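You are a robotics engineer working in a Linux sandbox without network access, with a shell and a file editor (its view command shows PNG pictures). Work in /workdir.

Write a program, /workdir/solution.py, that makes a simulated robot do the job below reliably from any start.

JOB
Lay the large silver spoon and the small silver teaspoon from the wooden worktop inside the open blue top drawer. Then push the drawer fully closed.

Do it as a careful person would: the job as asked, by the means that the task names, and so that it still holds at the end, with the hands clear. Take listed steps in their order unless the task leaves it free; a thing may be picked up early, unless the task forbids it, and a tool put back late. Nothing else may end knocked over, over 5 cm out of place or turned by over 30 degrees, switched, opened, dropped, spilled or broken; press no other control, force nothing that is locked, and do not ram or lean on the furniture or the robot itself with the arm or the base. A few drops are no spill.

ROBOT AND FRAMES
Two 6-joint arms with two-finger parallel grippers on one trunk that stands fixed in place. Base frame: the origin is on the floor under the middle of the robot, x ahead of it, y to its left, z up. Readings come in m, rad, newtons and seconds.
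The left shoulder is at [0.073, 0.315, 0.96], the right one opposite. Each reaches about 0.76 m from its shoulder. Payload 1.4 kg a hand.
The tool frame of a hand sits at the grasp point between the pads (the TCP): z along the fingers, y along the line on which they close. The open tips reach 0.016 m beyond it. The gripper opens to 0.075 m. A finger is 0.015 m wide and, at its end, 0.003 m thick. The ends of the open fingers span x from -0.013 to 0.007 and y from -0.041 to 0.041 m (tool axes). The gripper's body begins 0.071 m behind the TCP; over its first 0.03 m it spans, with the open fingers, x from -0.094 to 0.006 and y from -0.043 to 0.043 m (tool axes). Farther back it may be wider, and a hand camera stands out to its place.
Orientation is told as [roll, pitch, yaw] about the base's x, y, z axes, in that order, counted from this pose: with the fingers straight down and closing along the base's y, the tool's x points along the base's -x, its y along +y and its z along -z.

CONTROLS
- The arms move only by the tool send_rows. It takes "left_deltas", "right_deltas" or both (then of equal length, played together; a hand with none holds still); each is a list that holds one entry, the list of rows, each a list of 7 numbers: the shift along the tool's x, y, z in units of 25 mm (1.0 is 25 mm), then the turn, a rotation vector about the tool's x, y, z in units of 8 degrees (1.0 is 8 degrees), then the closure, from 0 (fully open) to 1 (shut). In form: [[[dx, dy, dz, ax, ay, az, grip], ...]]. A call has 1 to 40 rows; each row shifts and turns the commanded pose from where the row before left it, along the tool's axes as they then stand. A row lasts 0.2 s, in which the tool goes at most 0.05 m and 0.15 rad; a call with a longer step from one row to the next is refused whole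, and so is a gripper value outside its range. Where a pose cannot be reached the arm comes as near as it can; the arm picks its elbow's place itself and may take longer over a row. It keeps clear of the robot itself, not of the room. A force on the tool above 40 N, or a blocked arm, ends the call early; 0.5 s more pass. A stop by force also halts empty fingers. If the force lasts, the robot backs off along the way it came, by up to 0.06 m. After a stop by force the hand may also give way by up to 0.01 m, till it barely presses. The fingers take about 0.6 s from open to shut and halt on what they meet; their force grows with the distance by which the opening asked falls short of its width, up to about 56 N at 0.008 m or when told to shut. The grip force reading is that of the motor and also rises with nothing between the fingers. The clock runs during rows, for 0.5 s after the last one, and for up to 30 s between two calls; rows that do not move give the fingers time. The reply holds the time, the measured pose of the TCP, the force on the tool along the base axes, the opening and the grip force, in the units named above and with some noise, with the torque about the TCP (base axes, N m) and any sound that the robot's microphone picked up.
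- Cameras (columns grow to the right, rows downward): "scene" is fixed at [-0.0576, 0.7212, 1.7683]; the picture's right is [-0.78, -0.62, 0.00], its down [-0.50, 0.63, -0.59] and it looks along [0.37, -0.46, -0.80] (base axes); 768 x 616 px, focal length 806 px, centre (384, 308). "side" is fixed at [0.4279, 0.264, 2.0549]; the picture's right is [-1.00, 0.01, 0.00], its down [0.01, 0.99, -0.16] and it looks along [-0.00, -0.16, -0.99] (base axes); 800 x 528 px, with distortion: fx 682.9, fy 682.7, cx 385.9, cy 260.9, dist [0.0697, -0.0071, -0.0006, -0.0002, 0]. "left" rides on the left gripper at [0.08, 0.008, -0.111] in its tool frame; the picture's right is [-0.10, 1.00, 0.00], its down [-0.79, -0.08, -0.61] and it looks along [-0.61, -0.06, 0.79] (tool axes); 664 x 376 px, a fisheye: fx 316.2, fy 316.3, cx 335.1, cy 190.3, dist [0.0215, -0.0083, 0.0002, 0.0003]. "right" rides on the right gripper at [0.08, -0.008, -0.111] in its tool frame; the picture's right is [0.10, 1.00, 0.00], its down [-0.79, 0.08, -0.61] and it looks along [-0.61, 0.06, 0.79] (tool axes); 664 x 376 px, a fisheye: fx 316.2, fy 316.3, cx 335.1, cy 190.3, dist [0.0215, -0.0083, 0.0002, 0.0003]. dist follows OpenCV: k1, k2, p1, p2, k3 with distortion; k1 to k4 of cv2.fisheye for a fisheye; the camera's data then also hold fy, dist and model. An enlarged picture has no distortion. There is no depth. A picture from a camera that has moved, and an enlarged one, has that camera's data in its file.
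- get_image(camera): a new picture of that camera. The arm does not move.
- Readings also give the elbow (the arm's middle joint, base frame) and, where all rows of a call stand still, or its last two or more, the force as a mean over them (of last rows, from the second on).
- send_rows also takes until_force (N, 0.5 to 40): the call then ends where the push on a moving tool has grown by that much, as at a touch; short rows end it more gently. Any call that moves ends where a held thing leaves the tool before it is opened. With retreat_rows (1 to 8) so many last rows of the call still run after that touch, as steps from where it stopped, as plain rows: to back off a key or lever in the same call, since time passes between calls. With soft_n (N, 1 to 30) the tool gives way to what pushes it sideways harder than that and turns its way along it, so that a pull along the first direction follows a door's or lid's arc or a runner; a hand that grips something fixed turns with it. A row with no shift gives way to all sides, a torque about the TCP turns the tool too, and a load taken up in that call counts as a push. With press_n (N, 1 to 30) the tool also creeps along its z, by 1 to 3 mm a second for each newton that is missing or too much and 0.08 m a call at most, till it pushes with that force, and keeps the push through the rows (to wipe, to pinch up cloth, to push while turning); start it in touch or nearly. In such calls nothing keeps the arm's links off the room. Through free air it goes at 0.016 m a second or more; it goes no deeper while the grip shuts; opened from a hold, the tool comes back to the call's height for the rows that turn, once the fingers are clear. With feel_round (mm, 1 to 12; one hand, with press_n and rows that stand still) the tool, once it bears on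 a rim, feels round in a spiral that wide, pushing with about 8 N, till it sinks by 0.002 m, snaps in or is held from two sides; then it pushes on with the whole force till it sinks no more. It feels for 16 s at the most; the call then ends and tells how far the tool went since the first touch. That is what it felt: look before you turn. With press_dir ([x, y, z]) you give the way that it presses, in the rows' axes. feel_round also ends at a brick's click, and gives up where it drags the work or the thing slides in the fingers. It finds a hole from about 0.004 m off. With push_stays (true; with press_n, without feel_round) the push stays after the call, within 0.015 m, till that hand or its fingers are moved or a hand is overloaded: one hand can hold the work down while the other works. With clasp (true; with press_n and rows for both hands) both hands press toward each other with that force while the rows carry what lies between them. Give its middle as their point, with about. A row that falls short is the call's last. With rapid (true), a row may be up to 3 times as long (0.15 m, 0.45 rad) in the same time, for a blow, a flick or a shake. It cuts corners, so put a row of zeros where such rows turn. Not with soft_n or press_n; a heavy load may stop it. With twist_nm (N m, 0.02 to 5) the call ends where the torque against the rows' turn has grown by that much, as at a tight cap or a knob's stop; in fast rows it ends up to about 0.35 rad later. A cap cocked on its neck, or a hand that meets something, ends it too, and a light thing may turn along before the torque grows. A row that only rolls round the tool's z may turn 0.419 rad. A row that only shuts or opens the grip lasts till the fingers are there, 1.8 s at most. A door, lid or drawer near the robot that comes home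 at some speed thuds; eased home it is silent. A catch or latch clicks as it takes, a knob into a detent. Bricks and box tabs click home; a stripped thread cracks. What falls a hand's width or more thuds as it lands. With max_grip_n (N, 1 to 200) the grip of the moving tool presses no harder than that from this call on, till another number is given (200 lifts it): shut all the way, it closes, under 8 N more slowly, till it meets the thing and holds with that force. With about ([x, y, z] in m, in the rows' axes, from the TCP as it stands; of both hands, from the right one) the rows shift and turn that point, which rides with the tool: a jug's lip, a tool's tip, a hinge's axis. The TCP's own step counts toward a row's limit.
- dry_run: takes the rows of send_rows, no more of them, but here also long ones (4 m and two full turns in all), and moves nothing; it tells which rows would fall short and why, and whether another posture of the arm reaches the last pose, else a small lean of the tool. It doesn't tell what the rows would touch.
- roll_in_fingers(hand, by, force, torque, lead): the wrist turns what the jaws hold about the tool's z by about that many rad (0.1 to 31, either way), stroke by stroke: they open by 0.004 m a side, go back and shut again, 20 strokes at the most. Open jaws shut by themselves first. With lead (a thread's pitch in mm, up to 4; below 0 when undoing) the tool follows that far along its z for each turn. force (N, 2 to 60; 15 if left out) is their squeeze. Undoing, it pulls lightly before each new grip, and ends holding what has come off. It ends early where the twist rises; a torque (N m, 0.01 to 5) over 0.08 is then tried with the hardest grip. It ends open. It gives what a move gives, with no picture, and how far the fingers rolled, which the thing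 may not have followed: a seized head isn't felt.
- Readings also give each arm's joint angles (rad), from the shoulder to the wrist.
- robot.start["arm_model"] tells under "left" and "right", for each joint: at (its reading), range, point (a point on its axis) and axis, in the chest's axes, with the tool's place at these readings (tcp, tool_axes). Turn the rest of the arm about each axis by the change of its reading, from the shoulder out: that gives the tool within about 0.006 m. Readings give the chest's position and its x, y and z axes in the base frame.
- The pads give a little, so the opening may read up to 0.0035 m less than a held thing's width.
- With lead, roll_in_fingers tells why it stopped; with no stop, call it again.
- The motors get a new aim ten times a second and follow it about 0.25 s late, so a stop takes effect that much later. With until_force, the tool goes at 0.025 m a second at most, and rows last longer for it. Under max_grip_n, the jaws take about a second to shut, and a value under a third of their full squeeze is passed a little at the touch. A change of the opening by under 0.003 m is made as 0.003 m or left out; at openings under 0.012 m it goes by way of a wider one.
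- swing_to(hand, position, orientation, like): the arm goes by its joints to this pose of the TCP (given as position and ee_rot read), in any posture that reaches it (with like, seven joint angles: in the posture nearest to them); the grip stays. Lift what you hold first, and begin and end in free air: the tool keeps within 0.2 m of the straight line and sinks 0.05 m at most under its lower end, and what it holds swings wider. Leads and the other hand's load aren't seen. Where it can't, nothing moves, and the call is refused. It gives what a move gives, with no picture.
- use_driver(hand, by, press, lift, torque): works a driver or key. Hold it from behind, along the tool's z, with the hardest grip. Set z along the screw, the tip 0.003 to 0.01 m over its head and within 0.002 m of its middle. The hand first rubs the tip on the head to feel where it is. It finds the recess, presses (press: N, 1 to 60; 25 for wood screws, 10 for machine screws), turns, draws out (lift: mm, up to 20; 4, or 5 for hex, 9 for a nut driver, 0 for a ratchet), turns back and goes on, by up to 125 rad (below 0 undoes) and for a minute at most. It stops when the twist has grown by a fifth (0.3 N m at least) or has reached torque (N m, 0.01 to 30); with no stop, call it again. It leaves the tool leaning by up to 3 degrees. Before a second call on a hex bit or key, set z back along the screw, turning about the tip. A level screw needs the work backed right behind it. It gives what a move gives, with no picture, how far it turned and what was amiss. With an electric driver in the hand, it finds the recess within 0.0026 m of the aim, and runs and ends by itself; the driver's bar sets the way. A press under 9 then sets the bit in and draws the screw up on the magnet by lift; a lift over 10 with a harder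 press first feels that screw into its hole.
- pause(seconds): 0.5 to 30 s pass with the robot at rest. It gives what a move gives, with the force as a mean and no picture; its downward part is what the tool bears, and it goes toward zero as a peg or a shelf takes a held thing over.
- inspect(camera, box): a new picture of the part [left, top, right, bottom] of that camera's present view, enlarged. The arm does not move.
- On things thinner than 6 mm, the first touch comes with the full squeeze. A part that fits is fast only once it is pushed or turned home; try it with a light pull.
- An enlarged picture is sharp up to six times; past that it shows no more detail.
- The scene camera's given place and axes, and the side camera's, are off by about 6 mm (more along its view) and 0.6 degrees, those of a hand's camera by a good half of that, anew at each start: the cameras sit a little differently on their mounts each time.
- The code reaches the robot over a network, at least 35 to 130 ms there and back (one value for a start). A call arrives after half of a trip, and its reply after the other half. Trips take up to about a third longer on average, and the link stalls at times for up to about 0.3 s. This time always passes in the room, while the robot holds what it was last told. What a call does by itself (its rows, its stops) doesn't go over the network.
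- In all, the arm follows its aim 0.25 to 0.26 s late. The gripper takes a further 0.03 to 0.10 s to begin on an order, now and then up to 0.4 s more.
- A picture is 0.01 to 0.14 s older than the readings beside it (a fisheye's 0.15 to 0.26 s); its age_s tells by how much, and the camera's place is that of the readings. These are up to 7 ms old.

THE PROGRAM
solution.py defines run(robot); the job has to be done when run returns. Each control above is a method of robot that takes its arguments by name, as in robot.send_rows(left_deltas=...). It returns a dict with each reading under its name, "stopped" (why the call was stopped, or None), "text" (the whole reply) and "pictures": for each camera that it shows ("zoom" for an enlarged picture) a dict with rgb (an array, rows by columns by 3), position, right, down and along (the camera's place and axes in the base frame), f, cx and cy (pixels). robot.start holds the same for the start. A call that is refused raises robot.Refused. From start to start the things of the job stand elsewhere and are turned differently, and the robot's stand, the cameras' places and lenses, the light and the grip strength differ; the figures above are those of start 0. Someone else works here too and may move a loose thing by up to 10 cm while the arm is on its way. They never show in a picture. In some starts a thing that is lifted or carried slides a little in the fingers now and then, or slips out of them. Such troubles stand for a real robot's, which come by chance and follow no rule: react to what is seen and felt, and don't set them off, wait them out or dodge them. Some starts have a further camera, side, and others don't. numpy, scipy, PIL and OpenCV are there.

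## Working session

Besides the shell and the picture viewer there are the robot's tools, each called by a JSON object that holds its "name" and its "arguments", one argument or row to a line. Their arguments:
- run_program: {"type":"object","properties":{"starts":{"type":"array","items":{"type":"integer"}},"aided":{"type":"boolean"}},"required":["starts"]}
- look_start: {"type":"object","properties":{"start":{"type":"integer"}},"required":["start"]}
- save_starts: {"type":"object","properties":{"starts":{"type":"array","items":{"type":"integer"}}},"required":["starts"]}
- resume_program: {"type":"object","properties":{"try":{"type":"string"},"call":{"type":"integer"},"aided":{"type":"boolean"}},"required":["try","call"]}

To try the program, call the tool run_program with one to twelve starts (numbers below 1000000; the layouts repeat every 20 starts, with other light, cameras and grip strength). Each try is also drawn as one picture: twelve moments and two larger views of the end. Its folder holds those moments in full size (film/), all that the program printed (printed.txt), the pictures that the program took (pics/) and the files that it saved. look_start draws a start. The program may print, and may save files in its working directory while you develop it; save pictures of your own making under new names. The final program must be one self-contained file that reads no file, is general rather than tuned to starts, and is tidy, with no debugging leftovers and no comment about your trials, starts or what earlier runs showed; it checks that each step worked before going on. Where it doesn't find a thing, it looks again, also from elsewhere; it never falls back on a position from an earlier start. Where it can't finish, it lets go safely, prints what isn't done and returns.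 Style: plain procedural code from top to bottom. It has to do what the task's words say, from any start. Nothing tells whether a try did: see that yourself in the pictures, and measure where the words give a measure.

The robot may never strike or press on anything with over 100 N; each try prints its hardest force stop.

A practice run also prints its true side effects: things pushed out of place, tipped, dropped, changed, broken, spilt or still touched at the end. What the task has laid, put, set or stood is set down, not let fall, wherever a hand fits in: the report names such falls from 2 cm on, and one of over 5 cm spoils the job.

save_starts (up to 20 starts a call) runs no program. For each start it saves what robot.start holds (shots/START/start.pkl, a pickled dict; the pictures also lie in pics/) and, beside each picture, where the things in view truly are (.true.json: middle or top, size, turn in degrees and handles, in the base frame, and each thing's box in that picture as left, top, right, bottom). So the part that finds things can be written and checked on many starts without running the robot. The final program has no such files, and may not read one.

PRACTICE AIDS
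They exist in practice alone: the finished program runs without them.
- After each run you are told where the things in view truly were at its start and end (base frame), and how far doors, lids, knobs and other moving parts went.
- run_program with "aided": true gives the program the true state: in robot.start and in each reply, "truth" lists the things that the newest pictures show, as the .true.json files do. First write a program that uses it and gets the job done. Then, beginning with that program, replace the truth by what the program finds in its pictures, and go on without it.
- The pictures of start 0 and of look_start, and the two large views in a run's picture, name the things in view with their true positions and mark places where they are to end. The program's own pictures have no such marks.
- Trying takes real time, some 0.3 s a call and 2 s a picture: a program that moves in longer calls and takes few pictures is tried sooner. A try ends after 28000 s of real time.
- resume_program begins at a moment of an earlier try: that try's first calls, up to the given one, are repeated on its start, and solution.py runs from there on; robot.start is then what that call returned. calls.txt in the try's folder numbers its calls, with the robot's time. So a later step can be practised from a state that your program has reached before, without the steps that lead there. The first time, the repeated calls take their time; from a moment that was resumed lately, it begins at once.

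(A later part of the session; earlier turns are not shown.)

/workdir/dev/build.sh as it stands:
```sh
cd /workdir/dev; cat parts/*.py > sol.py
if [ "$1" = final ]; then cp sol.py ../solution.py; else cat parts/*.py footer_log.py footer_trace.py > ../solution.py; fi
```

```bash
cd /workdir/dev; sh build.sh final; cd ..; sed -n 1,490p solution.py
```

```text
"""Lay the spoon and the teaspoon from the worktop in the open drawer, then push it shut.

The left arm does the work. A fixed camera finds the drawer, the hand's camera finds the
spoons and guides each grasp, and every height is taken by touch. A spoon that lies too far
away to be gripped is first drawn nearer with the fingertips; one that was moved or has slipped
from the fingers is looked for and taken again.

The "kitchen frame" has its origin under the worktop's front edge at the drawer's middle:
u runs to the right along the edge, v into the worktop, z up from the floor. Lengths are in m.
"""
import re
from types import SimpleNamespace

import cv2
import numpy as np
from scipy.optimize import minimize
from scipy.spatial.transform import Rotation

UP = np.array([0.0, 0.0, 1.0])

WORKTOP_Z, WORKTOP_UNDER_Z = 0.91, 0.87
DRAWER_FLOOR_Z, DRAWER_WALL_Z = 0.76, 0.842
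FRONT_FOOT_Z, FRONT_TOP_Z = 0.725, 0.867
FRONT_HALF, INSIDE_HALF = 0.298, 0.2615
SINK_U = -0.44      # the sink begins left of this
SHUT_V = 0.038      # the drawer's face lies this far under the worktop when it is shut

# Boxes (low corner, high corner, kitchen frame) that the arm keeps out of: the cabinets and
# the side wall, and the parts of the worktop on which other things stand.
WALLS = np.array([
    [[-2.0, SHUT_V, 0.0], [0.35, 0.62, WORKTOP_UNDER_Z]],
    [[0.35, -2.0, 0.0], [1.0, 1.0, 3.0]],
])
CLUTTER = np.array([
    [[-0.39, 0.265, WORKTOP_Z], [0.35, 0.62, 1.11]],
    [[0.09, 0.06, WORKTOP_Z], [0.35, 0.62, 1.18]],
    [[-0.15, 0.185, WORKTOP_Z], [-0.04, 0.3, 0.932]],
])

# ---------------------------------------------------------------- general helpers

def combinations(*values):
    return [grid.ravel() for grid in np.meshgrid(*values, indexing="ij")]


def climb(merit, start, steps):
    """The nearest peak of a function and its height."""
    simplex = start + np.vstack([np.zeros(len(steps)), np.diag(steps)])
    result = minimize(lambda values: -merit(values), start, method="Nelder-Mead",
                      options=dict(initial_simplex=simplex, xatol=2e-4, fatol=1e-3, maxfev=300))
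    return result.x, -result.fun


# ---------------------------------------------------------------- cameras

def take_picture(robot, camera):
    """A new picture with its camera's data, and a mask that hides nothing."""
    cam = robot.get_image(camera=camera)["pictures"][camera]
    return {**cam, "mask": np.ones(cam["rgb"].shape[:2], np.uint8)}


def camera_axes(cam):
    return np.array([cam["right"], cam["down"], cam["along"]], float)


def project(cam, points):
    """Pixels at which a camera shows points of the base frame."""
    x, y, z = np.moveaxis((points - cam["position"]) @ camera_axes(cam).T, -1, 0)
    if cam.get("model") == "fisheye":
        radius = np.hypot(x, y) + 1e-12
        angle = np.arctan2(radius, z)
        scale = angle * np.polyval([*cam["dist"][::-1], 1.0], angle ** 2) / radius
        x, y = x * scale, y * scale
    else:
        z = np.maximum(z, 1e-3)
        x, y = x / z, y / z
        if "dist" in cam:
            k1, k2, _, _, k3 = cam["dist"]
            scale = np.polyval([k3, k2, k1, 1.0], np.minimum(x * x + y * y, 2.0))
            x, y = x * scale, y * scale
    return np.stack([cam["cx"] + cam["f"] * x, cam["cy"] + cam.get("fy", cam["f"]) * y], -1)


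def sight_lines(cam, pixels):
    """Unit vectors along which a camera sees pixels."""
    matrix = np.array([[cam["f"], 0, cam["cx"]], [0, cam.get("fy", cam["f"]), cam["cy"]], [0, 0, 1]])
    undistort = cv2.fisheye.undistortPoints if cam.get("model") == "fisheye" else cv2.undistortPoints
    flat = undistort(np.float64(pixels).reshape(-1, 1, 2), matrix, np.float64(cam.get("dist", np.zeros(5))))
    lines = np.insert(flat.reshape(-1, 2), 2, 1, axis=1) @ camera_axes(cam)
    return (lines / np.linalg.norm(lines, axis=1)[:, None]).reshape(np.shape(pixels)[:-1] + (3,))


def sample(cam, image, points):
    """Values of an image of that camera at points of the base frame; 0 outside of it."""
    pixels = project(cam, points).astype(np.float32)
    values = cv2.remap(image, pixels.reshape(len(pixels), -1, 2), None, cv2.INTER_LINEAR)
    return values.reshape(pixels.shape[:-1] + image.shape[2:])


def level_axes(yaw):
    """Rows: the level direction at that yaw, the one to its left, and up."""
    c, s = np.cos(yaw), np.sin(yaw)
    return np.array([[c, s, 0.0], [-s, c, 0.0], [0.0, 0.0, 1.0]])


def log_colour(rgb, blur):
    return np.log(cv2.GaussianBlur(rgb.astype(np.float32), (0, 0), blur) + 12.0)


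# ---------------------------------------------------------------- finding the drawer

def furniture(front):
    """Boxes (low corner, high corner) in the kitchen frame, with the drawer's face at v = front."""
    wall = INSIDE_HALF + 0.015
    return np.array([
        [[-2.0, 0.0, WORKTOP_UNDER_Z], [0.345, 0.62, WORKTOP_Z]],
        [[-FRONT_HALF, front, FRONT_FOOT_Z], [FRONT_HALF, front + 0.019, FRONT_TOP_Z]],
        [[-wall, front + 0.019, 0.748], [-INSIDE_HALF, front + 0.5, DRAWER_WALL_Z]],
        [[INSIDE_HALF, front + 0.019, 0.748], [wall, front + 0.5, DRAWER_WALL_Z]],
        [[-0.1, front - 0.041, 0.790], [0.1, front - 0.029, 0.802]],
        [[-wall, front + 0.019, 0.748], [wall, front + 0.033, DRAWER_WALL_Z]],
        [[-wall, front + 0.019, 0.748], [wall, front + 0.5, DRAWER_FLOOR_Z]],
    ])


def make_kitchen(x, y, yaw, front):
    return SimpleNamespace(origin=np.array([x, y, 0.0]), yaw=yaw, axes=level_axes(yaw), front=front)


def to_base(kitchen, points):
    return kitchen.origin + np.asarray(points, float) @ kitchen.axes


def to_kitchen(kitchen, points):
    return (points - kitchen.origin) @ kitchen.axes.T


def guess_kitchens(cam):
    """Likeliest places where a wooden edge, a pale gap and a blue strip run side by side."""
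    colour = log_colour(cam["rgb"], 0.8)
    warmth = colour[..., 0] - colour[..., 2]
    warmth -= np.percentile(warmth, 35)
    wood, blue = np.clip((warmth - 0.15) / 0.25, 0, 1), np.clip((-warmth - 0.15) / 0.25, 0, 1)
    pale = (1 - wood - blue) * np.clip(cam["rgb"].max(2) / 60.0, 0, 1)
    kinds = np.dstack([wood, blue, pale]).astype(np.float32)
    cell, middle = 0.007, np.array([0.4, 0.15, 0.0])
    steps = np.arange(-0.8, 0.8, cell)
    u, v = np.meshgrid(steps, steps)
    gaps = np.arange(round(0.15 / cell), round(0.44 / cell))

    def band(image, half, near, far):
        size = (round(2 * half / cell), round((far - near) / cell))
        mean = cv2.blur(np.ascontiguousarray(image), size, borderType=cv2.BORDER_CONSTANT)
        return np.roll(mean, -round((near + far) / 2 / cell), 0)

    guesses = []
    for yaw in np.radians(np.arange(-180, 180, 3)):
        axes = level_axes(yaw)
        grid = middle + np.stack([u, v, 0 * u], -1) @ axes
        low = sample(cam, kinds, grid + UP * FRONT_TOP_Z)
        high = sample(cam, kinds, grid + UP * WORKTOP_Z)
        rim = np.where((v > (cam["position"] - middle) @ axes[1])[..., None], low, high)
        edge = (band(rim[..., 0], 0.3, 0, 0.021) + band(high[..., 0], 0.3, 0.01, 0.07)
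                - 2 * band(rim[..., 0], 0.3, -0.028, 0) - 2 * band(rim[..., 0], 0.3, -0.14, 0))
        edge[(grid @ axes[1] < 0.25) | (np.linalg.norm(grid, axis=2) > 1.0)] = -9
        front = (2 * band(low[..., 1], FRONT_HALF, 0, 0.021) - band(low[..., 1], 0.24, 0.028, 0.049)
                 + band(low[..., 2], 0.24, 0.028, 0.15))
        fronts = np.stack([np.roll(front, gap, 0) for gap in gaps])
        total = edge + fronts.max(0)
        at = np.unravel_index(total.argmax(), total.shape)
        guesses.append((total[at], *grid[at][:2], yaw, -cell * gaps[fronts[(..., *at)].argmax()]))
    guesses = np.array(guesses)
    score = guesses[:, 0]
    peaks = guesses[(score >= np.roll(score, 1)) & (score > np.roll(score, -1))]
    return peaks[np.argsort(-peaks[:, 0])[:2]]


def in_sight(points, eye, front):
    """Whether no furniture stands between points and an eye (all in the kitchen frame)."""
    boxes = np.vstack([furniture(front), [[[-2, SHUT_V, 0], [0.32, 0.6, WORKTOP_UNDER_Z]]]])
    points, eye = points[..., None, None, :], eye[..., None, None, :]
    reach = (boxes + [[0.001], [-0.001]] - points) / (eye - points)
    enter, leave = reach.min(-2).max(-1), reach.max(-2).min(-1)
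    return ~np.any((enter < leave) & (leave > 0), -1)


def furniture_edges(front, eye):
    """Points on the furniture's edges that can be seen from eye, their directions, and
    whether they slide with the drawer (all in the kitchen frame)."""
    points, directions, slides = [], [], []
    for index, box in enumerate(furniture(front)[:5]):
        low, high = np.maximum(box[0], [-0.6, -1, 0]), np.minimum(box[1], [1, 0.25, 1])
        for axis in range(3):
            for corner in ((0, 0), (0, 1), (1, 0), (1, 1)):
                start = np.where(np.insert(corner, axis, 0), high, low)
                spacing = 0.02 if axis == 0 else 0.008
                for along in np.arange(low[axis] + 0.004, high[axis], spacing):
                    points.append(np.where(np.arange(3) == axis, along, start))
                    directions.append(np.eye(3)[axis])
                    slides.append(index > 0)
    seen = in_sight(np.array(points), eye, front)
    return np.array(points)[seen], np.array(directions)[seen], np.array(slides)[seen]


def edge_maps(cam, spread):
    """For each of 12 directions, how clearly the picture has an edge that runs that way."""
    colour = log_colour(cam["rgb"], 0.8)
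    gx, gy = (cv2.Sobel(colour, cv2.CV_32F, *order) / 8 for order in ((1, 0), (0, 1)))
    maps = []
    for angle in np.arange(12) * np.pi / 12:
        across = np.abs(gy * np.cos(angle) - gx * np.sin(angle)).max(2)
        along = np.abs(gx * np.cos(angle) + gy * np.sin(angle)).max(2)
        strength = np.maximum(across - 2.5 * along, 0) * cam["mask"]
        strength = cv2.GaussianBlur((strength / (strength + 0.03)).astype(np.float32), (0, 0), spread)
        maps.append(strength - cv2.GaussianBlur(strength, (0, 0), 12))
    return np.array(maps)


def fit_kitchen(cam, start, u_range, v_range):
    """Lay the furniture's edges on the picture, near a first guess: how well they fit, and where."""
    coarse, fine = edge_maps(cam, 2.5), edge_maps(cam, 1.0)
    points, directions, slides = furniture_edges(start.front, to_kitchen(start, cam["position"]))

    def agreement(change, maps):
        du, dv, turn, slide, dz = change
        axes = level_axes(start.yaw + turn)
        world = to_base(start, [du, dv, dz]) + (points + np.outer(slides, [0, slide, 0])) @ axes
        pixels = project(cam, world)
        run = project(cam, world + 0.005 * directions @ axes) - pixels
        way = np.round(np.arctan2(run[:, 1], run[:, 0]) * 12 / np.pi).astype(int) % 12
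        x, y = np.round(pixels).astype(int).T
        shown = (x >= 0) & (y >= 0) & (x < maps.shape[2]) & (y < maps.shape[1])
        return maps[way[shown], y[shown], x[shown]].sum() / len(points) - (dz / 0.15) ** 2

    def refine(change):
        for maps, step in ((coarse, 0.008), (fine, 0.003)):
            change, score = climb(lambda change: agreement(change, maps), change, step * np.array([1, 1, 2, 1, 1]))
        return score, change

    tries = np.transpose(combinations(np.arange(-u_range, u_range, 0.007), np.arange(-v_range, v_range, 0.007),
                                      [-0.02, 0, 0.02], [0, 0.008], [0]))
    tries = sorted(tries, key=lambda change: -agreement(change, coarse))
    score, (du, dv, turn, slide, _) = max(map(refine, tries[:60:6]), key=lambda fit: fit[0])
    return score, make_kitchen(*to_base(start, [du, dv, 0])[:2], start.yaw + turn, start.front + slide)


def edge_shows(cam, kitchen):
    """Whether a picture has wood just behind the worktop's edge and none in the drawer before it."""
    colour = log_colour(cam["rgb"], 0.8)
    image = np.dstack([colour[..., 0] - colour[..., 2], cam["mask"]])
    warmth = []
    for v, z in (([0.02, 0.04], WORKTOP_Z), ([-0.06, -0.04], WORKTOP_UNDER_Z)):
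        values = sample(cam, image, to_base(kitchen, np.transpose(combinations(np.linspace(-0.25, 0.25, 50), v, [z]))))
        seen = values[values[:, 1] > 0.98, 0]
        warmth.append(np.median(seen) if len(seen) > 10 else np.nan)
    return warmth[0] - warmth[1] > 0.2


def find_kitchen(cam):
    """The kitchen's place as one picture shows it."""
    fits = [fit_kitchen(cam, make_kitchen(*guess[1:]), 0.28, 0.014) for guess in guess_kitchens(cam)]
    return max(fits, key=lambda fit: fit[0])[1]

# ---------------------------------------------------------------- the arm's geometry

ARM_BASE = np.array([0.06, 0.30, 0.96])
SHOULDER_OUT, UPPER_ARM, FOREARM, FOREARM_KINK, WRIST_LINK = 0.02, 0.264, 0.2523, 0.2402, 0.074
WRIST_TO_TCP = np.array([0.044, 0.0, 0.1662])
JOINT_LOW = np.array([-2.583, -1.536, 0.035, -1.536, 0.035, -2.059])
JOINT_HIGH = np.array([3.019, 2.059, 3.054, 1.536, 3.107, 2.059])
TOOL_DOWN = np.diag([-1.0, 1.0, -1.0])
FINGER_TIP = np.array([0.0, 0.0, 0.016])
CAMERA_BALL = np.array([0.088, 0.009, -0.121, 0.015])
FULL_OPENING = 0.075
TRUNK_BOX = np.array([[[-0.08, -0.45, 0.82], [0.17, 0.45, 0.87]]])


def tool_rotation(heading, lean, roll=0.0):
    """Tool axes (columns) with the fingers leaning from straight down towards the heading."""
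    angles = np.stack(np.broadcast_arrays(heading, roll, -np.asarray(lean)), -1)
    turn = Rotation.from_euler("ZXY", angles.reshape(-1, 3)).as_matrix()
    return turn.reshape(angles.shape[:-1] + (3, 3)) @ TOOL_DOWN


def level(heading):
    return np.stack([np.cos(heading), np.sin(heading), np.zeros_like(heading)], -1)


def joints_for(position, rotation):
    """Joint angles for tool poses, and whether each lies well within the arm's range."""
    x, y, z = np.moveaxis(rotation, -1, 0)
    wrist = position - rotation @ WRIST_TO_TCP - ARM_BASE
    azimuth = np.arctan2(wrist[..., 1], wrist[..., 0])
    out, side = level(azimuth), level(azimuth + np.pi / 2)
    pitch = np.arctan2((z * out).sum(-1), z[..., 2]) % (2 * np.pi)
    radius = np.hypot(wrist[..., 0], wrist[..., 1]) - SHOULDER_OUT - WRIST_LINK * np.sin(pitch)
    height = wrist[..., 2] - WRIST_LINK * np.cos(pitch)
    span = np.hypot(radius, height)
    bend = np.arccos(np.clip((span ** 2 - UPPER_ARM ** 2 - FOREARM ** 2) / (2 * UPPER_ARM * FOREARM), -1, 1))
    shoulder = np.arctan2(radius, height) - np.arctan2(FOREARM * np.sin(bend), UPPER_ARM + FOREARM * np.cos(bend))
    elbow = bend + FOREARM_KINK
    hinge = np.sin(pitch)[..., None] * UP - np.cos(pitch)[..., None] * out
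    joints = np.stack([-azimuth, shoulder, elbow, pitch - shoulder - elbow,
                       np.pi / 2 + np.arcsin(np.clip((z * side).sum(-1), -1, 1)),
                       np.arctan2(-(y * hinge).sum(-1), -(x * hinge).sum(-1))], -1)
    in_range = np.all((joints > JOINT_LOW + 0.06) & (joints < JOINT_HIGH - 0.06), -1)
    return joints, in_range & (span < UPPER_ARM + FOREARM - 0.006) & (np.abs(joints[..., 4] - np.pi / 2) < 1.2)


def arm_pose(joints):
    """Tool position and axes, elbow, wrist and wrist motor for joint angles."""
    turn, shoulder, elbow, pitch, sway, roll = np.moveaxis(joints, -1, 0)
    out, side = level(-turn), level(np.pi / 2 - turn)

    def link(angle):
        return np.sin(angle)[..., None] * out + np.cos(angle)[..., None] * UP

    elbow_at = ARM_BASE + SHOULDER_OUT * out + UPPER_ARM * link(shoulder)
    wrist_at = elbow_at + FOREARM * link(shoulder + elbow - FOREARM_KINK)
    hand, hinge = link(shoulder + elbow + pitch), link(shoulder + elbow + pitch - np.pi / 2)
    sway, roll = sway[..., None], roll[..., None]
    z, y = np.sin(sway) * hand - np.cos(sway) * side, np.sin(sway) * side + np.cos(sway) * hand
    rotation = np.stack([-np.cos(roll) * hinge - np.sin(roll) * y, np.cos(roll) * y - np.sin(roll) * hinge, z], -1)
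    centre = wrist_at + WRIST_LINK * hand
    return centre + rotation @ WRIST_TO_TCP, rotation, elbow_at, wrist_at, centre + 0.06 * hinge


def arm_balls(joints, opening):
    """Centres and radii of balls that cover the arm, all but the last 3 cm of the fingers."""
    position, rotation, elbow, wrist, motor = arm_pose(joints)
    finger = [(-0.035, 0.004, -0.028, 0.012), (-0.008, 0.004, -0.04, 0.012), (-0.055, 0.008, -0.048, 0.014),
              (-0.076, 0.010, -0.066, 0.014), (-0.03, 0.012, -0.062, 0.014)]
    hand = [(x, side * (opening / 2 + y), z, radius) for x, y, z, radius in finger for side in (-1, 1)]
    hand += [(x, y, -0.086, 0.016) for x in (-0.08, -0.044, -0.008) for y in (-0.034, 0.034)]
    hand += [(-0.044, 0, -0.12, 0.033), (-0.044, 0, -0.166, 0.035), (0.04, 0.005, -0.121, 0.008), CAMERA_BALL]
    hand = np.array(hand)
    links = [motor] + [wrist + share * (elbow - wrist) for share in (0, 0.25, 0.5, 0.75, 1)]
    centres = np.concatenate([position[..., None, :] + hand[:, :3] @ np.swapaxes(rotation, -1, -2),
                              np.stack(links, -2)], -2)
    return centres, np.concatenate([hand[:, 3], np.full(len(links), 0.042)])


def box_distance(points, boxes):
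    """Distance from each point to the nearest box; negative inside."""
    nearest = np.inf
    for low, high in boxes:
        beyond = np.maximum(low - points, points - high)
        distance = np.linalg.norm(np.maximum(beyond, 0), axis=-1) + np.minimum(beyond.max(-1), 0)
        nearest = np.minimum(nearest, distance)
    return nearest


def clearance(kitchen, joints, opening):
    """Least distance between the arm and the room (but for the drawer's floor) or the trunk."""
    centres, radii = arm_balls(joints, opening)
    boxes = np.vstack([furniture(kitchen.front)[:-1], WALLS, CLUTTER])
    distance = np.minimum(box_distance(to_kitchen(kitchen, centres), boxes), box_distance(centres, TRUNK_BOX))
    return (distance - radii).min(-1)


def azimuth_of(point):
    """The direction in which a point lies from the arm's base."""
    return np.arctan2(point[..., 1] - ARM_BASE[1], point[..., 0] - ARM_BASE[0])


# ---------------------------------------------------------------- moving

def tool_pose(reading):
    rotation = Rotation.from_euler("xyz", reading["left_ee_rot"]).as_matrix() @ TOOL_DOWN
    return np.array(reading["left_position"]), rotation


def make_arm(robot):
    """The left arm: its newest reading, the pose and closure that it was last told, the turn
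    from the told to the true tool, and the estimates of its camera's place on the mount."""
    position, rotation = tool_pose(robot.start)
    return SimpleNamespace(robot=robot, reading=robot.start, position=position, rotation=rotation,
                           grip=0.0, twist=np.eye(3), mounts=[])


def read_position(arm):
    return tool_pose(arm.reading)[0]


def within_reach(arm, position, rotation):
    """Whether the true tool can be brought to these poses."""
    return joints_for(position, arm.twist.T @ rotation)[1]


def send(arm, rows):
    """Play rows. If the robot ends them early, go on from where it stands and return False."""
    for first in range(0, len(rows), 40):
        arm.reading = arm.robot.send_rows(left_deltas=[rows[first:first + 40]])
        shortfalls = re.findall(r"short by (\d+\.\d+) m", arm.reading["text"])
        if arm.reading["stopped"] or any(float(short) > 0.002 for short in shortfalls):
            arm.position, arm.rotation = tool_pose(arm.reading)
            return False
    return True


def follow(arm, poses, speed=0.15, rest=0):
    """Go through tool poses in straight lines, then stand for some rows."""
    rows = []
    for position, rotation in poses:
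        offset, turn = position - arm.position, Rotation.from_matrix(arm.rotation.T @ rotation).as_rotvec()
        count = max(1, int(np.ceil(max(np.linalg.norm(offset) / (0.2 * speed), np.linalg.norm(turn) / 0.12))))
        for index in range(count):
            axes = arm.rotation @ Rotation.from_rotvec(turn * index / count).as_matrix()
            step = np.concatenate([offset @ axes / 0.025, np.degrees(turn) / 8]) / count
            rows.append([*step.tolist(), arm.grip])
        arm.position, arm.rotation = np.array(position), rotation
    return send(arm, rows + [[0.0] * 6 + [arm.grip]] * rest)


def shift(arm, offset, speed=0.1, rest=0):
    return follow(arm, [(arm.position + offset, arm.rotation)], speed, rest)


def settle_at(arm, position, rotation):
    """Bring the true tool over a position and no lower than it, making up for the wrist's
    error and the joints' give."""
    arrived = follow(arm, [(position, arm.twist.T @ rotation)], speed=0.1, rest=1)
    for _ in range(4):
        miss = position - read_position(arm)
        miss[2] = miss[2] / 2 if miss[2] > 0.01 else 0.0
        if not arrived or (abs(miss @ rotation[:, 1]) < 0.0012 and np.linalg.norm(miss) < 0.004):
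            break
        arrived = shift(arm, np.clip(0.8 * miss, -0.01, 0.01), speed=0.015, rest=1)
    return arrived


def set_opening(arm, opening):
    grip = float(np.clip(1 - opening / FULL_OPENING, 0, 1))
    if grip != arm.grip:
        arm.grip = grip
        follow(arm, [], rest=4)


def holding(arm):
    return arm.grip == 1 and arm.reading["left_opening"] > 0.0008


def joint_steps(stops):
    """Small steps of the joint angles from the first of some postures through the others."""
    return np.vstack([np.linspace(start, end, int(np.abs(end - start).max() / 0.07) + 2)[1:]
                      for start, end in zip(stops, stops[1:])])


def joint_path(stops):
    """The tool's poses along those steps."""
    return list(zip(*arm_pose(joint_steps(stops))[:2]))


def folded(azimuth):
    """Joint angles with the hand drawn in high above the trunk."""
    return np.array([-azimuth, -0.35, 1.75, 1.25, np.pi / 2, 0.0])


def travel(arm, kitchen, goal):
    """Go to joint angles through free air, folding the arm on the way if need be."""
    start = joints_for(arm.position, arm.rotation)[0]
    routes = [[start, goal], [start, folded(-start[0]), goal], [start, folded(-goal[0]), goal],
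              [start, folded(-start[0]), folded(-goal[0]), goal]]

    def room(route):
        steps = joint_steps(route)
        position, rotation = arm_pose(steps)[:2]
        tips = box_distance(to_kitchen(kitchen, position + rotation @ FINGER_TIP), furniture(kitchen.front))
        return round(min(clearance(kitchen, steps, FULL_OPENING).min(), tips.min() - 0.01, 0.04), 2)

    return follow(arm, joint_path(max(routes, key=room)), speed=0.22, rest=1)


def lower_to_touch(arm, expected):
    """Lower the tool in steps until it stays behind its command; the higher above the expected
    height, the farther behind. False if nothing bears it down to a little under that height."""
    height = read_position(arm)[2]
    while min(height, arm.position[2] + 0.02) > expected - 0.03:
        if not shift(arm, -0.01 * UP, speed=0.025):
            return False
        before, height = height, read_position(arm)[2]
        if before - height < 0.003 and height - arm.position[2] > np.clip(height - expected - 0.005, 0.008, 0.03):
            return True
    return False


# ---------------------------------------------------------------- the hand's camera

# A finger's outline as the hand's camera sees it, in tool axes, y counted from its pad.
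FINGER_OUTLINE = np.array([[-0.0423, 0.0, -0.045], [-0.0118, 0.0, 0.0032], [0.006, 0.0003, 0.017],
```

```bash
cd /workdir; sed -n 490,1030p solution.py
```

```text
FINGER_OUTLINE = np.array([[-0.0423, 0.0, -0.045], [-0.0118, 0.0, 0.0032], [0.006, 0.0003, 0.017],
                           [0.006, 0.0038, 0.0163], [0.006, 0.0085, -0.0101], [0.006, 0.0233, -0.045]])


def finger_points(points, opening, side):
    return (np.asarray(points) + [0, opening / 2, 0]) * [1, side, 1]


def mount_error(cam, position, rotation, opening):
    """How far the camera sits from its given place, in tool axes, going by the dark fingers."""
    brightness = log_colour(cam["rgb"], 0.8).mean(2)
    corners = np.arange(len(FINGER_OUTLINE))
    outline = np.transpose([np.interp(np.linspace(0, corners[-1], 41), corners, axis) for axis in FINGER_OUTLINE.T])

    def contrast(error, gap):
        total = 0.0
        for side in (-1, 1):
            pixels = project(cam, position + (finger_points(outline, opening, side) - error) @ rotation.T)
            outward = side * np.gradient(pixels, axis=0)[:, ::-1] * [1, -1]
            outward *= gap / np.linalg.norm(outward, axis=1)[:, None]
            beside = np.float32([pixels + outward, pixels - outward])
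            outer, inner = cv2.remap(brightness, beside, None, cv2.INTER_LINEAR)
            total += np.tanh((outer - inner) / 0.6).mean()
        return total

    steps = np.arange(-0.01, 0.0101, 0.002)
    error = max(np.transpose(combinations(steps, steps, [-0.005, 0, 0.005])), key=lambda error: contrast(error, 2.5))
    return climb(lambda error: contrast(error, 1.2), error, [0.002] * 3)[0]


def hand_mask(cam, position, rotation, opening):
    """1 where the picture shows the room, 0 where the hand or the lens's rim hides it."""
    height, width = cam["rgb"].shape[:2]
    columns, rows = np.meshgrid(np.arange(width) - cam["cx"], np.arange(height) - cam["cy"])
    mask = (np.hypot(columns, rows) < 1.1 * cam["f"]).astype(np.uint8)
    root = [[0.006, 0.028, -0.06], [0.006, 0.015, -0.074], [-0.09, 0.0, -0.074]]
    parts = [finger_points([*FINGER_OUTLINE, *root], opening, side) for side in (-1, 1)]
    parts.append([[x, y, z] for x in (0.006, -0.09) for y in (-0.046, 0.046) for z in (-0.064, -0.13)])
    for part in parts:
        corners = project(cam, position + np.array(part) @ rotation.T)
        cv2.fillConvexPoly(mask, cv2.convexHull(np.round(corners).astype(np.int32)), 0)
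    return cv2.erode(mask, np.ones((5, 5), np.uint8))


def wrist_error(cam, kitchen):
    """The turn from the hand's read orientation to its true one: it makes the straight
    lines of the picture run along the kitchen's axes."""
    grey = (60 * log_colour(cam["rgb"], 0.5).mean(2) - 140).clip(0, 255).astype(np.uint8)
    found = cv2.createLineSegmentDetector(quant=1.0).detect(grey)[0]
    ends = np.zeros((0, 2, 2)) if found is None else found.reshape(-1, 2, 2)
    x, y = ends.mean(1).astype(int).T
    ends = ends[(np.linalg.norm(ends[:, 0] - ends[:, 1], axis=1) > 12) & (cam["mask"][y, x] > 0)]
    if len(ends) < 10:
        return np.eye(3)
    first, last = np.moveaxis(sight_lines(cam, ends), 1, 0)
    length = np.linalg.norm(first - last, axis=1)
    normal, middle = np.cross(first, last) / length[:, None], (first + last) / 2

    def cost(turn, spread):
        axes = Rotation.from_rotvec(-turn).apply(kitchen.axes)
        miss = (normal @ axes.T) ** 2 / (1.05 - (middle @ axes.T) ** 2)
        width = spread ** 2 + (0.001 / length) ** 2
        return 0.05 * (turn @ turn) / 0.07 ** 2 - (length * np.exp(-miss.min(1) / (2 * width))).sum()

    turn = np.zeros(3)
    for spread in (0.06, 0.03, 0.012):
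        turn = minimize(cost, turn, args=(spread,)).x
    return Rotation.from_rotvec(turn).as_matrix()


def true_view(cam, position, rotation, opening, mount, kitchen):
    """A hand's picture with its camera put right, a mask, and the tool's pose as it shows it."""
    cam = {**cam, "position": cam["position"] + rotation @ mount}
    cam["mask"] = hand_mask(cam, position, rotation, opening)
    turn = wrist_error(cam, kitchen)
    axes = {name: turn @ cam[name] for name in ("right", "down", "along")}
    return {**cam, **axes, "position": position + turn @ (cam["position"] - position),
            "tool": (position, turn @ rotation)}


def look(arm, kitchen):
    """Take a picture from the hand, and learn from it how the true tool is turned."""
    cam = take_picture(arm.robot, "left")
    hand = (*tool_pose(arm.reading), arm.reading["left_opening"])
    if arm.grip < 1:
        arm.mounts.append(mount_error(cam, *hand))
    view = true_view(cam, *hand, np.median(arm.mounts, 0), kitchen)
    arm.twist = view["tool"][1] @ arm.rotation.T
    return view


# ---------------------------------------------------------------- finding a spoon

SPOON_LENGTHS = {"spoon": 0.189, "teaspoon": 0.14}
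BOWL = 0.33     # the bowl's deepest point, in shares of the length from the spoon's middle

# Scores of a fit to a picture: beyond doubt, good enough, and worth a closer look if nothing else shows.
CLEAR, GOOD, FAINT = 0.46, 0.42, 0.35

# Steps in log brightness and in two hues that stand out on the worktop and on the drawer's floor.
WOOD_STEPS, PLAIN_STEPS = (0.35, 0.18, 0.1), (0.3, 0.055, 0.04)

# One side of a spoon, in shares of its length: along it towards the bowl, across it, and up.
SPOON_SIDE = np.array([
    [-0.500, 0.000, 0.014], [-0.492, 0.019, 0.014], [-0.470, 0.031, 0.012], [-0.423, 0.031, 0.009],
    [-0.317, 0.029, 0.016], [-0.212, 0.025, 0.033], [-0.106, 0.021, 0.054], [0.000, 0.016, 0.073],
    [0.079, 0.013, 0.086], [0.132, 0.014, 0.089], [0.169, 0.019, 0.084], [0.185, 0.037, 0.079],
    [0.212, 0.066, 0.072], [0.254, 0.090, 0.067], [0.302, 0.102, 0.067], [0.340, 0.103, 0.067],
    [0.386, 0.095, 0.067], [0.439, 0.073, 0.067], [0.476, 0.045, 0.067], [0.500, 0.000, 0.067]])


def make_spoon(name, centre, yaw):
    """A spoon that lies with its middle over a point of the floor, its bowl pointing along yaw."""
    return SimpleNamespace(name=name, length=SPOON_LENGTHS[name], centre=np.array(centre), yaw=yaw)


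def on_worktop(spoon):
    return spoon.centre[2] > DRAWER_WALL_Z


def spoon_point(spoon, along):
    """The floor under a spoon at shares of its length from the middle."""
    return spoon.centre + np.multiply.outer(along, spoon.length * level(spoon.yaw))


def by_edge(kitchen, spoon, along):
    """Whether those points of a spoon lie right at the worktop's edge."""
    return on_worktop(spoon) & (to_kitchen(kitchen, spoon_point(spoon, along))[..., 1] < 0.025)


def spoon_distance(points, spoon):
    """How far points lie beside a spoon's outline, seen from above."""
    along, across, _ = np.moveaxis((points - spoon.centre) @ level_axes(spoon.yaw).T / spoon.length, -1, 0)
    beside = np.maximum(np.abs(across) - np.interp(along, *SPOON_SIDE.T[:2]), 0)
    return spoon.length * np.hypot(np.maximum(np.abs(along) - 0.5, 0), beside)


def spoon_outline(length):
    """Points evenly spaced round a spoon, in its own axes, and the outward direction at each."""
    ring = length * np.vstack([SPOON_SIDE, SPOON_SIDE[-2::-1] * [1, -1, 1]])
    way = np.concatenate([[0], np.cumsum(np.linalg.norm(np.diff(ring, axis=0), axis=1))])
    marks = np.linspace(0, way[-1], 120, endpoint=False)
    points = np.transpose([np.interp(marks, way, axis) for axis in ring.T])
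    outward = np.cross(UP, np.roll(points, -1, 0) - np.roll(points, 1, 0))
    return points, outward / np.linalg.norm(outward, axis=1)[:, None]


def unlike(first, second):
    step = first - second
    square = step[..., 0] ** 2 + step[..., 1] ** 2 + step[..., 2] ** 2
    return square / (1 + square)


def shades(cam, floor_points):
    """Five values a pixel: brightness and two hues, scaled so that a step of 1 stands out,
    1 where the room is seen, and how unlike the pixel is to the floor around it."""
    steps = WOOD_STEPS if floor_points[0, 2] > DRAWER_WALL_Z else PLAIN_STEPS
    weights = np.array([[1 / 3, 1 / 3, 1 / 3], [1, 0, -1], [-0.5, 1, -0.5]]) / np.vstack(steps)
    values = (log_colour(cam["rgb"], 0.8) @ weights.T).astype(np.float32)
    seen = cam["mask"].astype(np.float32)
    floor = sample(cam, np.dstack([values, seen]), floor_points)
    hue = np.median(floor[floor[..., 3] > 0.98][:, 1:3], 0) if floor[..., 3].max() > 0.98 else 0
    share = (seen * np.exp(-((values[..., 1:] - hue) ** 2).sum(-1) / 2) + 1e-6)[..., None]
    sums = cv2.GaussianBlur(np.dstack([share * values, share]), (0, 0), 20)
    scale = np.float32([0.6, 1, 1])
    return np.dstack([values, seen, unlike(scale * values, scale * sums[..., :3] / sums[..., 3:])])


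def edge_evidence(inner, near, far):
    """How much three shades look like a thing's inside and two of the even ground beside it."""
    step = np.minimum(unlike(inner, near), inner[..., 4])
    clutter = np.minimum(unlike(near, far), near[..., 4])
    return (inner[..., 3] * near[..., 3] > 0.98) * (step - 0.7 * clutter)


def both_parts(handle, bowl):
    """One score from the evidence for a handle and for a bowl: high only if both are."""
    return np.sqrt((np.maximum(handle, 0) + 0.01) * (np.maximum(bowl, 0) + 0.01))


def guess_spoons(cam, image, name, kitchen, area):
    """Likeliest poses of a spoon whose middle lies in a level area (two corners, kitchen frame)."""
    length, cell = SPOON_LENGTHS[name], 0.002
    margin = int(0.55 * length / cell) + 4
    columns, rows = ((area[1] - area[0])[:2] / cell).astype(int) + 1
    x, y = np.meshgrid(np.arange(-margin, columns + margin), np.arange(-margin, rows + margin))
    grid = to_base(kitchen, area[0] + cell * np.stack([x, y, 0 * x], -1))
    stations = length * SPOON_SIDE[[2, 3, 4, 5, 6, 7, 9, 12, 13, 15, 17, 18]]
    layers = [np.asfortranarray(sample(cam, image, grid + height * UP)) for height in stations[:, 2]]
    best, best_yaw = np.zeros((rows, columns)), np.zeros((rows, columns))
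    for yaw in np.radians(np.arange(0, 360, 4)):
        to_cells = level_axes(yaw - kitchen.yaw)[:2, :2] / cell
        found = []
        for (along, half, _), layer in zip(stations, layers):
            sides = []
            for side in (-1, 1):
                spots = [[along, side * across] for across in (max(half - 0.006, 0), half + 0.004, half + 0.009)]
                sides.append(edge_evidence(*(layer[y:y + rows, x:x + columns]
                                             for x, y in margin + np.round(spots @ to_cells).astype(int))))
            found.append(0.5 * np.minimum(*sides) + 0.25 * sum(sides))
        total = both_parts(np.mean(found[:7], 0) + 0.1, np.mean(found[7:], 0) + 0.1)
        best_yaw[total > best], best = yaw, np.maximum(best, total)
    peaks = (best == cv2.dilate(best, np.ones((9, 9)))) & (best > best.min())
    centres = grid[margin:-margin, margin:-margin][peaks]
    free = box_distance(to_kitchen(kitchen, centres), CLUTTER) > 0
    order = np.argsort(-best[peaks][free])[:8]
    return [make_spoon(name, centre, yaw) for centre, yaw in zip(centres[free][order], best_yaw[peaks][free][order])]


def fit_spoon(cam, image, guess, leeway):
    """Lay a spoon's outline on the picture. Leeway tells by how much the guess may well be
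    off: along the spoon, across it, in height and in yaw."""
    points, outward = spoon_outline(guess.length)
    axes = level_axes(guess.yaw)
    inward = np.abs(points[:, 1]) / np.maximum(np.abs(outward[:, 1]), 0.3) + 0.002 * np.abs(outward[:, 0])
    probes = points + 0.001 * np.array([0 * outward, outward, np.cross(UP, outward)])
    here, outside, ahead = project(cam, guess.centre + probes @ axes)
    run = np.linalg.norm(ahead - here, axis=1)
    pixel = np.clip(0.001 * run / np.abs(np.linalg.det(np.stack([outside - here, ahead - here], 1))), 0.0005, 0.003)
    sight = axes @ (guess.centre - cam["position"])

    def offset(change):
        return [*change[:2], 0] + change[2] * sight / sight[2]

    def shades_at(change, gap):
        steps = np.array([-np.minimum(gap, inward), gap, gap + 0.002 + 2 * pixel])
        spots = (points + steps[..., None] * outward) @ level_axes(guess.yaw + change[3])
        return sample(cam, image, guess.centre + offset(change) @ axes + spots)

    def merit(change, gap):
        strain = (np.append(offset(change), change[3]) / leeway) ** 2
        return edge_evidence(*shades_at(change, gap)).mean() - 0.01 * (strain + 0.1 * strain ** 2).sum()

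    wide, tight = 0.002 + 1.5 * pixel, 1.5 * pixel
    steps = np.arange(-2, 3)
    starts = np.transpose(combinations(0.006 * steps, 0.004 * steps, leeway[2] * steps[1:4], [0]))
    change = max(starts, key=lambda change: merit(change, wide))
    for gap in (wide, tight):
        change = climb(lambda change: merit(change, gap), change, [0.004, 0.002, leeway[2] / 2, 0.02])[0]
    inner, near, far = shades_at(change, 2.5 * pixel)
    weight = np.minimum(run, 0.7) / 0.7 * (inner[:, 3] * near[:, 3] > 0.98)
    found = weight * edge_evidence(inner, near, far)
    part = np.digitize(points[:, 0] / guess.length, [-0.25, 0.17])
    spoon = make_spoon(guess.name, guess.centre + offset(change) @ axes, guess.yaw + change[3])
    spoon.end, spoon.stem, spoon.bowl = np.bincount(part, found) / (np.bincount(part, weight) + 3)
    spoon.score = both_parts((spoon.end + spoon.stem) / 2, spoon.bowl)
    return spoon


def level_mask(cam, kitchen, height):
    """1 where a picture sees down to a height without furniture in the way."""
    rows, columns = cam["mask"].shape
    lines = sight_lines(cam, np.dstack(np.meshgrid(np.arange(2, columns, 4), np.arange(2, rows, 4))))
    points = cam["position"] + lines * (height - cam["position"][2]) / np.minimum(lines[..., 2:], -0.01)
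    clear = in_sight(to_kitchen(kitchen, points), to_kitchen(kitchen, cam["position"]), kitchen.front)
    return cv2.resize(cv2.erode(clear.astype(np.uint8), np.ones((3, 3))), (columns, rows)) * cam["mask"]


def find_spoons(cam, kitchen, area):
    """Fits of either spoon to what a picture shows in a level area.
    They score less close to other things, whose edges can look alike."""
    cam = {**cam, "mask": level_mask(cam, kitchen, area[0, 2] + 0.01)}
    floor = np.transpose(combinations(*np.linspace(*area, 30).T[:2], area[0, 2:]))
    image = shades(cam, to_base(kitchen, floor))
    fits = [fit_spoon(cam, image, guess, [0.05, 0.05, 0.008, 0.3])
            for name in SPOON_LENGTHS for guess in guess_spoons(cam, image, name, kitchen, area)]
    for spoon in fits:
        line = to_kitchen(kitchen, spoon_point(spoon, np.linspace(-0.5, 0.5, 5)) + 0.01 * UP)
        spoon.score -= 0.1 * (box_distance(line, CLUTTER).min() < 0.01)
    return fits


def best_fits(fits, known, least=GOOD):
    """The best fit for each name that is not yet known; no two spoons share a bowl."""
    found = dict(known)
    for spoon in sorted(fits, key=lambda spoon: -spoon.score):
        apart = all(spoon_distance(spoon_point(spoon, BOWL), other) > 0.005 for other in found.values())
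        if spoon.score > least and apart:
            found.setdefault(spoon.name, spoon)
    return {name: spoon for name, spoon in found.items() if name not in known}


def track_spoon(cam, kitchen, spoon, height_leeway):
    """The spoon fitted anew to a close picture."""
    u, v, z = to_kitchen(kitchen, spoon.centre)
    v = max(v, 0.055) if on_worktop(spoon) else v
    floor = np.transpose(combinations(u + np.linspace(-0.06, 0.06, 15), v + np.linspace(-0.05, 0.05, 15), [z]))
    return fit_spoon(cam, shades(cam, to_base(kitchen, floor)), spoon, [0.006, 0.008, height_leeway, 0.05])


# ---------------------------------------------------------------- planning

GRIP_POINT = np.array([0.002, 0.0, 0.013])      # where a handle lies between the pads, in tool axes
HOVER = 0.03                                    # height of the last look before the fingers land
CARRY_Z = WORKTOP_Z + 0.065                     # height of the TCP while a spoon is carried
HANDY_IN_DRAWER = (-0.11, -0.125)               # (u, v) at which a spoon can be gripped however it is turned
PUSH_RUN_UP, PUSH_DROP = 0.05, 0.12             # the hand comes down this far before the drawer, from this high


def cheapest(cost, possible):
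    return np.argmin(np.where(possible, cost, np.inf)) if possible.any() else None


def plan_view(kitchen, target, heading):
    """Joint angles from which the hand's camera has a spoon at target in full view, or None."""
    turn, lean = combinations(np.radians(np.arange(-90, 91, 10)), np.radians(np.arange(-22, 63, 4)))
    rotation = tool_rotation(heading + turn, lean)
    position = target - rotation @ [-0.04, 0, 0.17]
    joints, possible = joints_for(position, rotation)
    possible &= clearance(kitchen, joints, FULL_OPENING) > 0.025
    eye = to_kitchen(kitchen, position + rotation @ CAMERA_BALL[:3])
    possible &= in_sight(to_kitchen(kitchen, target + 0.004 * UP), eye, kitchen.front)
    best = cheapest((turn / 0.3) ** 2 + ((lean - 0.2) / 0.3) ** 2, possible)
    return None if best is None else joints[best]


def resting_position(point, rotation):
    """The TCP's position with the grip point over a point of a floor and the fingertips on that floor."""
    position = point - rotation @ GRIP_POINT
    position[..., 2] = point[..., 2] - np.minimum(rotation @ [0.007, 0, 0.016], rotation @ [-0.013, 0, 0.016])[..., 2]
    return position


def grasp_pose(kitchen, spoon, along, turn, lean):
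    """The tool's pose for a grip on the handle. By the worktop's edge the outer finger is
    kept a little higher, so that it can't catch on the edge as it closes."""
    heading = spoon.yaw + turn
    rotation = tool_rotation(heading, lean, -0.05 * by_edge(kitchen, spoon, along) * np.cos(heading - kitchen.yaw))
    return resting_position(spoon_point(spoon, along), rotation), rotation


def camera_clearance(position, rotation, spoons):
    """Least distance between the hand's camera, which hangs low when the hand leans, and lying spoons."""
    centre = position + rotation @ CAMERA_BALL[:3]
    return np.min([np.hypot(spoon_distance(centre, spoon), centre[..., 2] - spoon.centre[2] - 0.08 * spoon.length)
                   for spoon in spoons], 0) - CAMERA_BALL[3]


def carry_end(position):
    """Where the way down to a position begins. Over the drawer that is a little nearer,
    as the arm reaches less far high up."""
    height = position[..., 2:]
    return position - 0.33 * np.maximum(WORKTOP_Z - height, 0) * level(azimuth_of(position)) + (CARRY_Z - height) * UP


def room_on_way_down(arm, kitchen, position, rotation, opening, room):
    """The given room for each tool pose, lessened to what the arm has on its way down there."""
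    room = np.array(room, float)
    for way_point in (position, *np.linspace(position + 0.05 * UP, carry_end(position), 4)):
        room[~within_reach(arm, way_point, rotation)] = 0.0
        left = room > 0
        joints = joints_for(way_point[left], rotation[left])[0]
        room[left] = np.minimum(room[left], clearance(kitchen, joints, opening))
    return room


def room_in_drawer(kitchen, centre, span):
    """How far spoons, given by middle and span, keep off the drawer's walls and the worktop's
    overhang. On the worktop there is no such limit."""
    u, v, z = to_kitchen(kitchen, centre).T
    half_u, half_v, _ = np.abs(span @ kitchen.axes.T).T / 2
    room = np.min([INSIDE_HALF - np.abs(u) - half_u, -v - half_v, v - half_v - kitchen.front - 0.025], 0)
    return np.where(z > DRAWER_WALL_Z, np.inf, room)


def plan_place(arm, kitchen, spoon, grasp, others):
    """Where on the drawer's floor to lay a spoon held that way, and the room around it and the arm."""
    u, v, turn = combinations(np.arange(-0.2, 0.11, 0.02), np.arange(kitchen.front + 0.08, -0.05, 0.01),
                              np.radians(np.arange(-90, 91, 10)))
    centre = to_base(kitchen, np.stack([u, v, np.full_like(u, DRAWER_FLOOR_Z)], -1))
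    rotation = tool_rotation(kitchen.yaw + turn, grasp.lean)
    yaw = kitchen.yaw + turn - grasp.turn
    span = spoon.length * level(yaw)
    position = resting_position(centre + grasp.along * span, rotation)
    room = room_in_drawer(kitchen, centre, span) - 0.02
    for other in others:
        line = centre + np.linspace(-0.5, 0.5, 9)[:, None, None] * span
        room = np.minimum(room, spoon_distance(line, other).min(0) - 0.01)
    room = room_on_way_down(arm, kitchen, position, rotation, grasp.opening, room)
    best = cheapest(0.01 * np.abs(turn) + 0.02 * np.abs(u + 0.06) - 0.03 * v - np.minimum(room, 0.04), room > 0.005)
    if best is None:
        return None
    return SimpleNamespace(position=position[best], rotation=rotation[best], room=room[best],
                           spoon=make_spoon(spoon.name, centre[best], yaw[best]))


def plan_grasp(arm, kitchen, spoon, others):
    """The best way to take a spoon by the flat of its handle and lay it in the drawer, or None.
    In the drawer, where the hand has less room, it may grip anywhere on the handle and more askew."""
    if on_worktop(spoon):
        spots, most_skew, play = [-0.3, -0.26, -0.22], np.radians(12), 0.0
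    else:
        spots, most_skew, play = [-0.36, -0.26, -0.16, -0.06, 0.04], np.radians(30), 0.003
    opening = 0.14 * spoon.length + 4 * play
    along, flip, skew, lean = combinations(spots, [0, np.pi], np.linspace(-most_skew, most_skew, 9),
                                           np.radians(np.arange(10, 47, 2)))
    position, rotation = grasp_pose(kitchen, spoon, along, flip + skew, lean)
    joints = joints_for(position, rotation)[0]
    possible = camera_clearance(position, rotation, [spoon, *others]) > 0.006
    possible &= room_in_drawer(kitchen, spoon.centre, spoon.length * level(spoon.yaw)) > 0.008
    possible &= within_reach(arm, position + 0.006 * level(azimuth_of(spoon.centre)), rotation)
    room = room_on_way_down(arm, kitchen, position, rotation, opening, np.where(possible, np.inf, 0))
    possible = room > 0.008
    cost = ((2.3 * (along + 0.255) / np.ptp(spots)) ** 2 + (2 * skew / most_skew) ** 2
            + ((np.degrees(lean) - 22) / 12) ** 2 + ((joints[:, 4] - np.pi / 2) / 0.6) ** 2)
    if not on_worktop(spoon):
        cost += (np.maximum(0.032 - room, 0) / 0.0045) ** 2
    for other in others:
        for side in (-1, 1):
            tip = position + rotation @ finger_points(FINGER_TIP, opening, side)
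            cost += 20 * np.maximum(1 - spoon_distance(tip, other) / 0.015, 0)
    best = None
    while possible.any():
        pick = cheapest(cost, possible)
        if best and cost[pick] >= best.cost:
            break
        possible &= (lean != lean[pick]) | (flip != flip[pick])
        grasp = SimpleNamespace(along=along[pick], turn=flip[pick] + skew[pick], lean=lean[pick],
                                opening=opening, play=play)
        grasp.place = plan_place(arm, kitchen, spoon, grasp, others)
        if grasp.place:
            grasp.cost = cost[pick] + (max(0.036 - grasp.place.room, 0) / 0.008) ** 2
            best = grasp if not best or grasp.cost < best.cost else best
    return best


def plan_carry(arm, kitchen, spoon, grasp, position, rotation):
    """Poses that take a lifted spoon to a place above a pose. A spoon from beside the drawer
    first goes along the worktop, so that it is never over the open floor."""
    stops = [joints_for(arm.position, arm.rotation)[0], joints_for(carry_end(position), arm.twist.T @ rotation)[0]]
    u = to_kitchen(kitchen, spoon.centre)[0]
    if on_worktop(spoon) and u < -0.18:
        u, turn = combinations(np.arange(u, -0.16, 0.01), np.radians(np.arange(-60, 61, 10)))
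        centre = to_base(kitchen, np.stack([u, np.full_like(u, 0.06), np.full_like(u, CARRY_Z)], -1))
        held_at = centre + grasp.along * spoon.length * level(kitchen.yaw + turn - grasp.turn)
        joints, possible = joints_for(held_at, arm.twist.T @ tool_rotation(kitchen.yaw + turn, grasp.lean))
        best = cheapest(((joints - np.mean(stops, 0)) ** 2).sum(-1) - 20 * u, possible)
        if best is not None:
            stops.insert(1, joints[best])
    return joint_path(stops)


def rake_pose(spoon, along, beyond, rotation):
    """The tool's pose with the shut fingertips on a point of a spoon, or that far beyond it."""
    tip = spoon_point(spoon, along) + beyond * level(azimuth_of(spoon.centre)) + 0.002 * UP
    return tip - rotation @ FINGER_TIP, rotation


def plan_pull(kitchen, spoon, others):
    """A way to draw a spoon to a handier place that keeps it off edges, walls, the clutter and
    the other spoon, and its cost."""
    du, dv = combinations(np.arange(-0.16, 0.09, 0.02), np.arange(-0.14, 0.11, 0.02))
    pull = np.stack([du, dv, 0 * du], -1) @ kitchen.axes
    line = spoon_point(spoon, np.linspace(-0.5, 0.5, 7))
    end = line + pull[:, None]
    u, v, _ = np.moveaxis(to_kitchen(kitchen, end), -1, 0)
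    cost = (np.hypot(du, dv) / 0.08) ** 2
    if on_worktop(spoon):
        cost += ((np.linalg.norm(end[:, 2] - ARM_BASE, axis=1) - 0.45) / 0.05) ** 2
        cost += (np.maximum(0.05 - v.min(1), 0) / 0.006) ** 2 + (np.maximum(v.max(1) - 0.17, 0) / 0.015) ** 2
    else:
        cost += ((u[:, 3] - HANDY_IN_DRAWER[0]) / 0.02) ** 2 + ((v[:, 3] - HANDY_IN_DRAWER[1]) / 0.01) ** 2
    for other in others:
        swept = line + np.linspace(0.25, 1, 6)[:, None, None, None] * pull[:, None]
        nearness = np.maximum(1 - spoon_distance(swept, other).min((0, 2)) / 0.035, 0)
        cost += (40 if on_worktop(spoon) else 12) * nearness ** 2
    best = cheapest(cost, np.hypot(du, dv) > 0.05)
    return pull[best], cost[best]


def plan_rake(arm, kitchen, spoon, others, repeats):
    """The best way to press shut fingertips on a spoon and draw it nearer, or None.

    With the hand rolled on its side the fingers can lean farther and so reach farther.
    Repeated rakes take bowl and handle in turn, and land a little beyond them."""
    beyond, handle_cost = 0.005 * (repeats % 3), -12 if repeats % 2 else 4
    along, turn, lean, roll = combinations([BOWL, -0.38], np.radians(np.arange(-40, 41, 10)),
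                                           np.radians(np.arange(20, 67, 2)), np.radians([-90, -75, 0, 75, 90]))
    rotation = (tool_rotation(azimuth_of(spoon.centre) + turn, lean)
                @ Rotation.from_rotvec(np.outer(roll, UP)).as_matrix())
    position = rake_pose(spoon, along, beyond, rotation)[0]
    pull, pull_cost = plan_pull(kitchen, spoon, others)
    possible = within_reach(arm, position + 0.005 * level(azimuth_of(spoon.centre)), rotation)
    room = room_in_drawer(kitchen, spoon_point(spoon, along), np.zeros(3)) - 0.015
    for offset in (0, pull):
        room = room_on_way_down(arm, kitchen, position + offset, rotation, 0.0, room)
    camera_inward = rotation[:, :, 0] @ kitchen.axes[1]
    cost = (((np.degrees(lean) - 30) / 13) ** 2 + (turn / 0.5) ** 2 + (roll / 1.2) ** 2
            + 0.5 * camera_inward + (np.maximum(0.022 - room, 0) / 0.004) ** 2)
    best = cheapest(cost + handle_cost * (along < 0), possible & (room > 0.002))
    if best is None:
        return None
    return SimpleNamespace(along=along[best], beyond=beyond, rotation=rotation[best], pull=pull,
                           cost=cost[best] + 4 * (along[best] < 0) + pull_cost)


def plan_pushes(kitchen):
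    """Lists of tool poses, the best first, that keep the shut fingertips on the drawer's face from open to shut.

    The hand starts steep, where the trunk is near, and flattens to pass under the worktop."""
    turn, lean, roll = combinations(np.radians(np.arange(-70, 71, 10)), np.radians(np.arange(20, 91, 10)),
                                    np.radians(np.arange(-90, 91, 22.5)))
    rotation = (tool_rotation(kitchen.yaw + np.pi / 2 + turn, lean)
                @ Rotation.from_rotvec(np.outer(roll, UP)).as_matrix())
    inward = kitchen.axes[1]
    askew = np.arccos(np.clip(rotation[:, :, 2] @ inward, -1, 1))
    fronts = np.linspace(kitchen.front, SHUT_V, max(3, int((SHUT_V - kitchen.front) / 0.04) + 1))
    plans = []
    for u in (-0.23, -0.19, -0.15, 0.15):
        total, stages, links = 0.0, [], []
        for front in fronts:
            now = make_kitchen(*kitchen.origin[:2], kitchen.yaw, front)
            position = to_base(kitchen, [u, front, 0.785]) - rotation @ FINGER_TIP
            joints, possible = joints_for(position, rotation)
            room = clearance(now, joints, 0.0)
            if front == fronts[0]:
                for height in (0.0, 0.06, PUSH_DROP):
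                    before, reached = joints_for(position - PUSH_RUN_UP * inward + height * UP, rotation)
                    possible &= reached
                    room = np.minimum(room, clearance(now, before, 0.0))
            if front == fronts[-1]:
                possible &= joints_for(position + 0.03 * inward, rotation)[1]
            kept = np.flatnonzero(possible & (room > 0.005))
            if not len(kept):
                break
            wanted, weight = (0.04, 3) if front > -0.03 else (0.025, 1)
            cost = ((np.maximum(wanted - room, 0) / 0.008) ** 2 + weight * (askew / 0.7) ** 2)[kept]
            if stages:
                steps = total + 6 * ((joints[kept, None] - stages[-1]) ** 2).sum(-1)
                links.append(steps.argmin(1))
                cost += steps.min(1)
            total = cost
            stages.append(joints[kept])
        else:
            chosen = [total.argmin()]
            for link in links[::-1]:
                chosen.insert(0, link[chosen[0]])
            plans.append((total.min(), [arm_pose(stage[index])[:2] for stage, index in zip(stages, chosen)]))
    return [poses for _, poses in sorted(plans, key=lambda plan: plan[0])]
```

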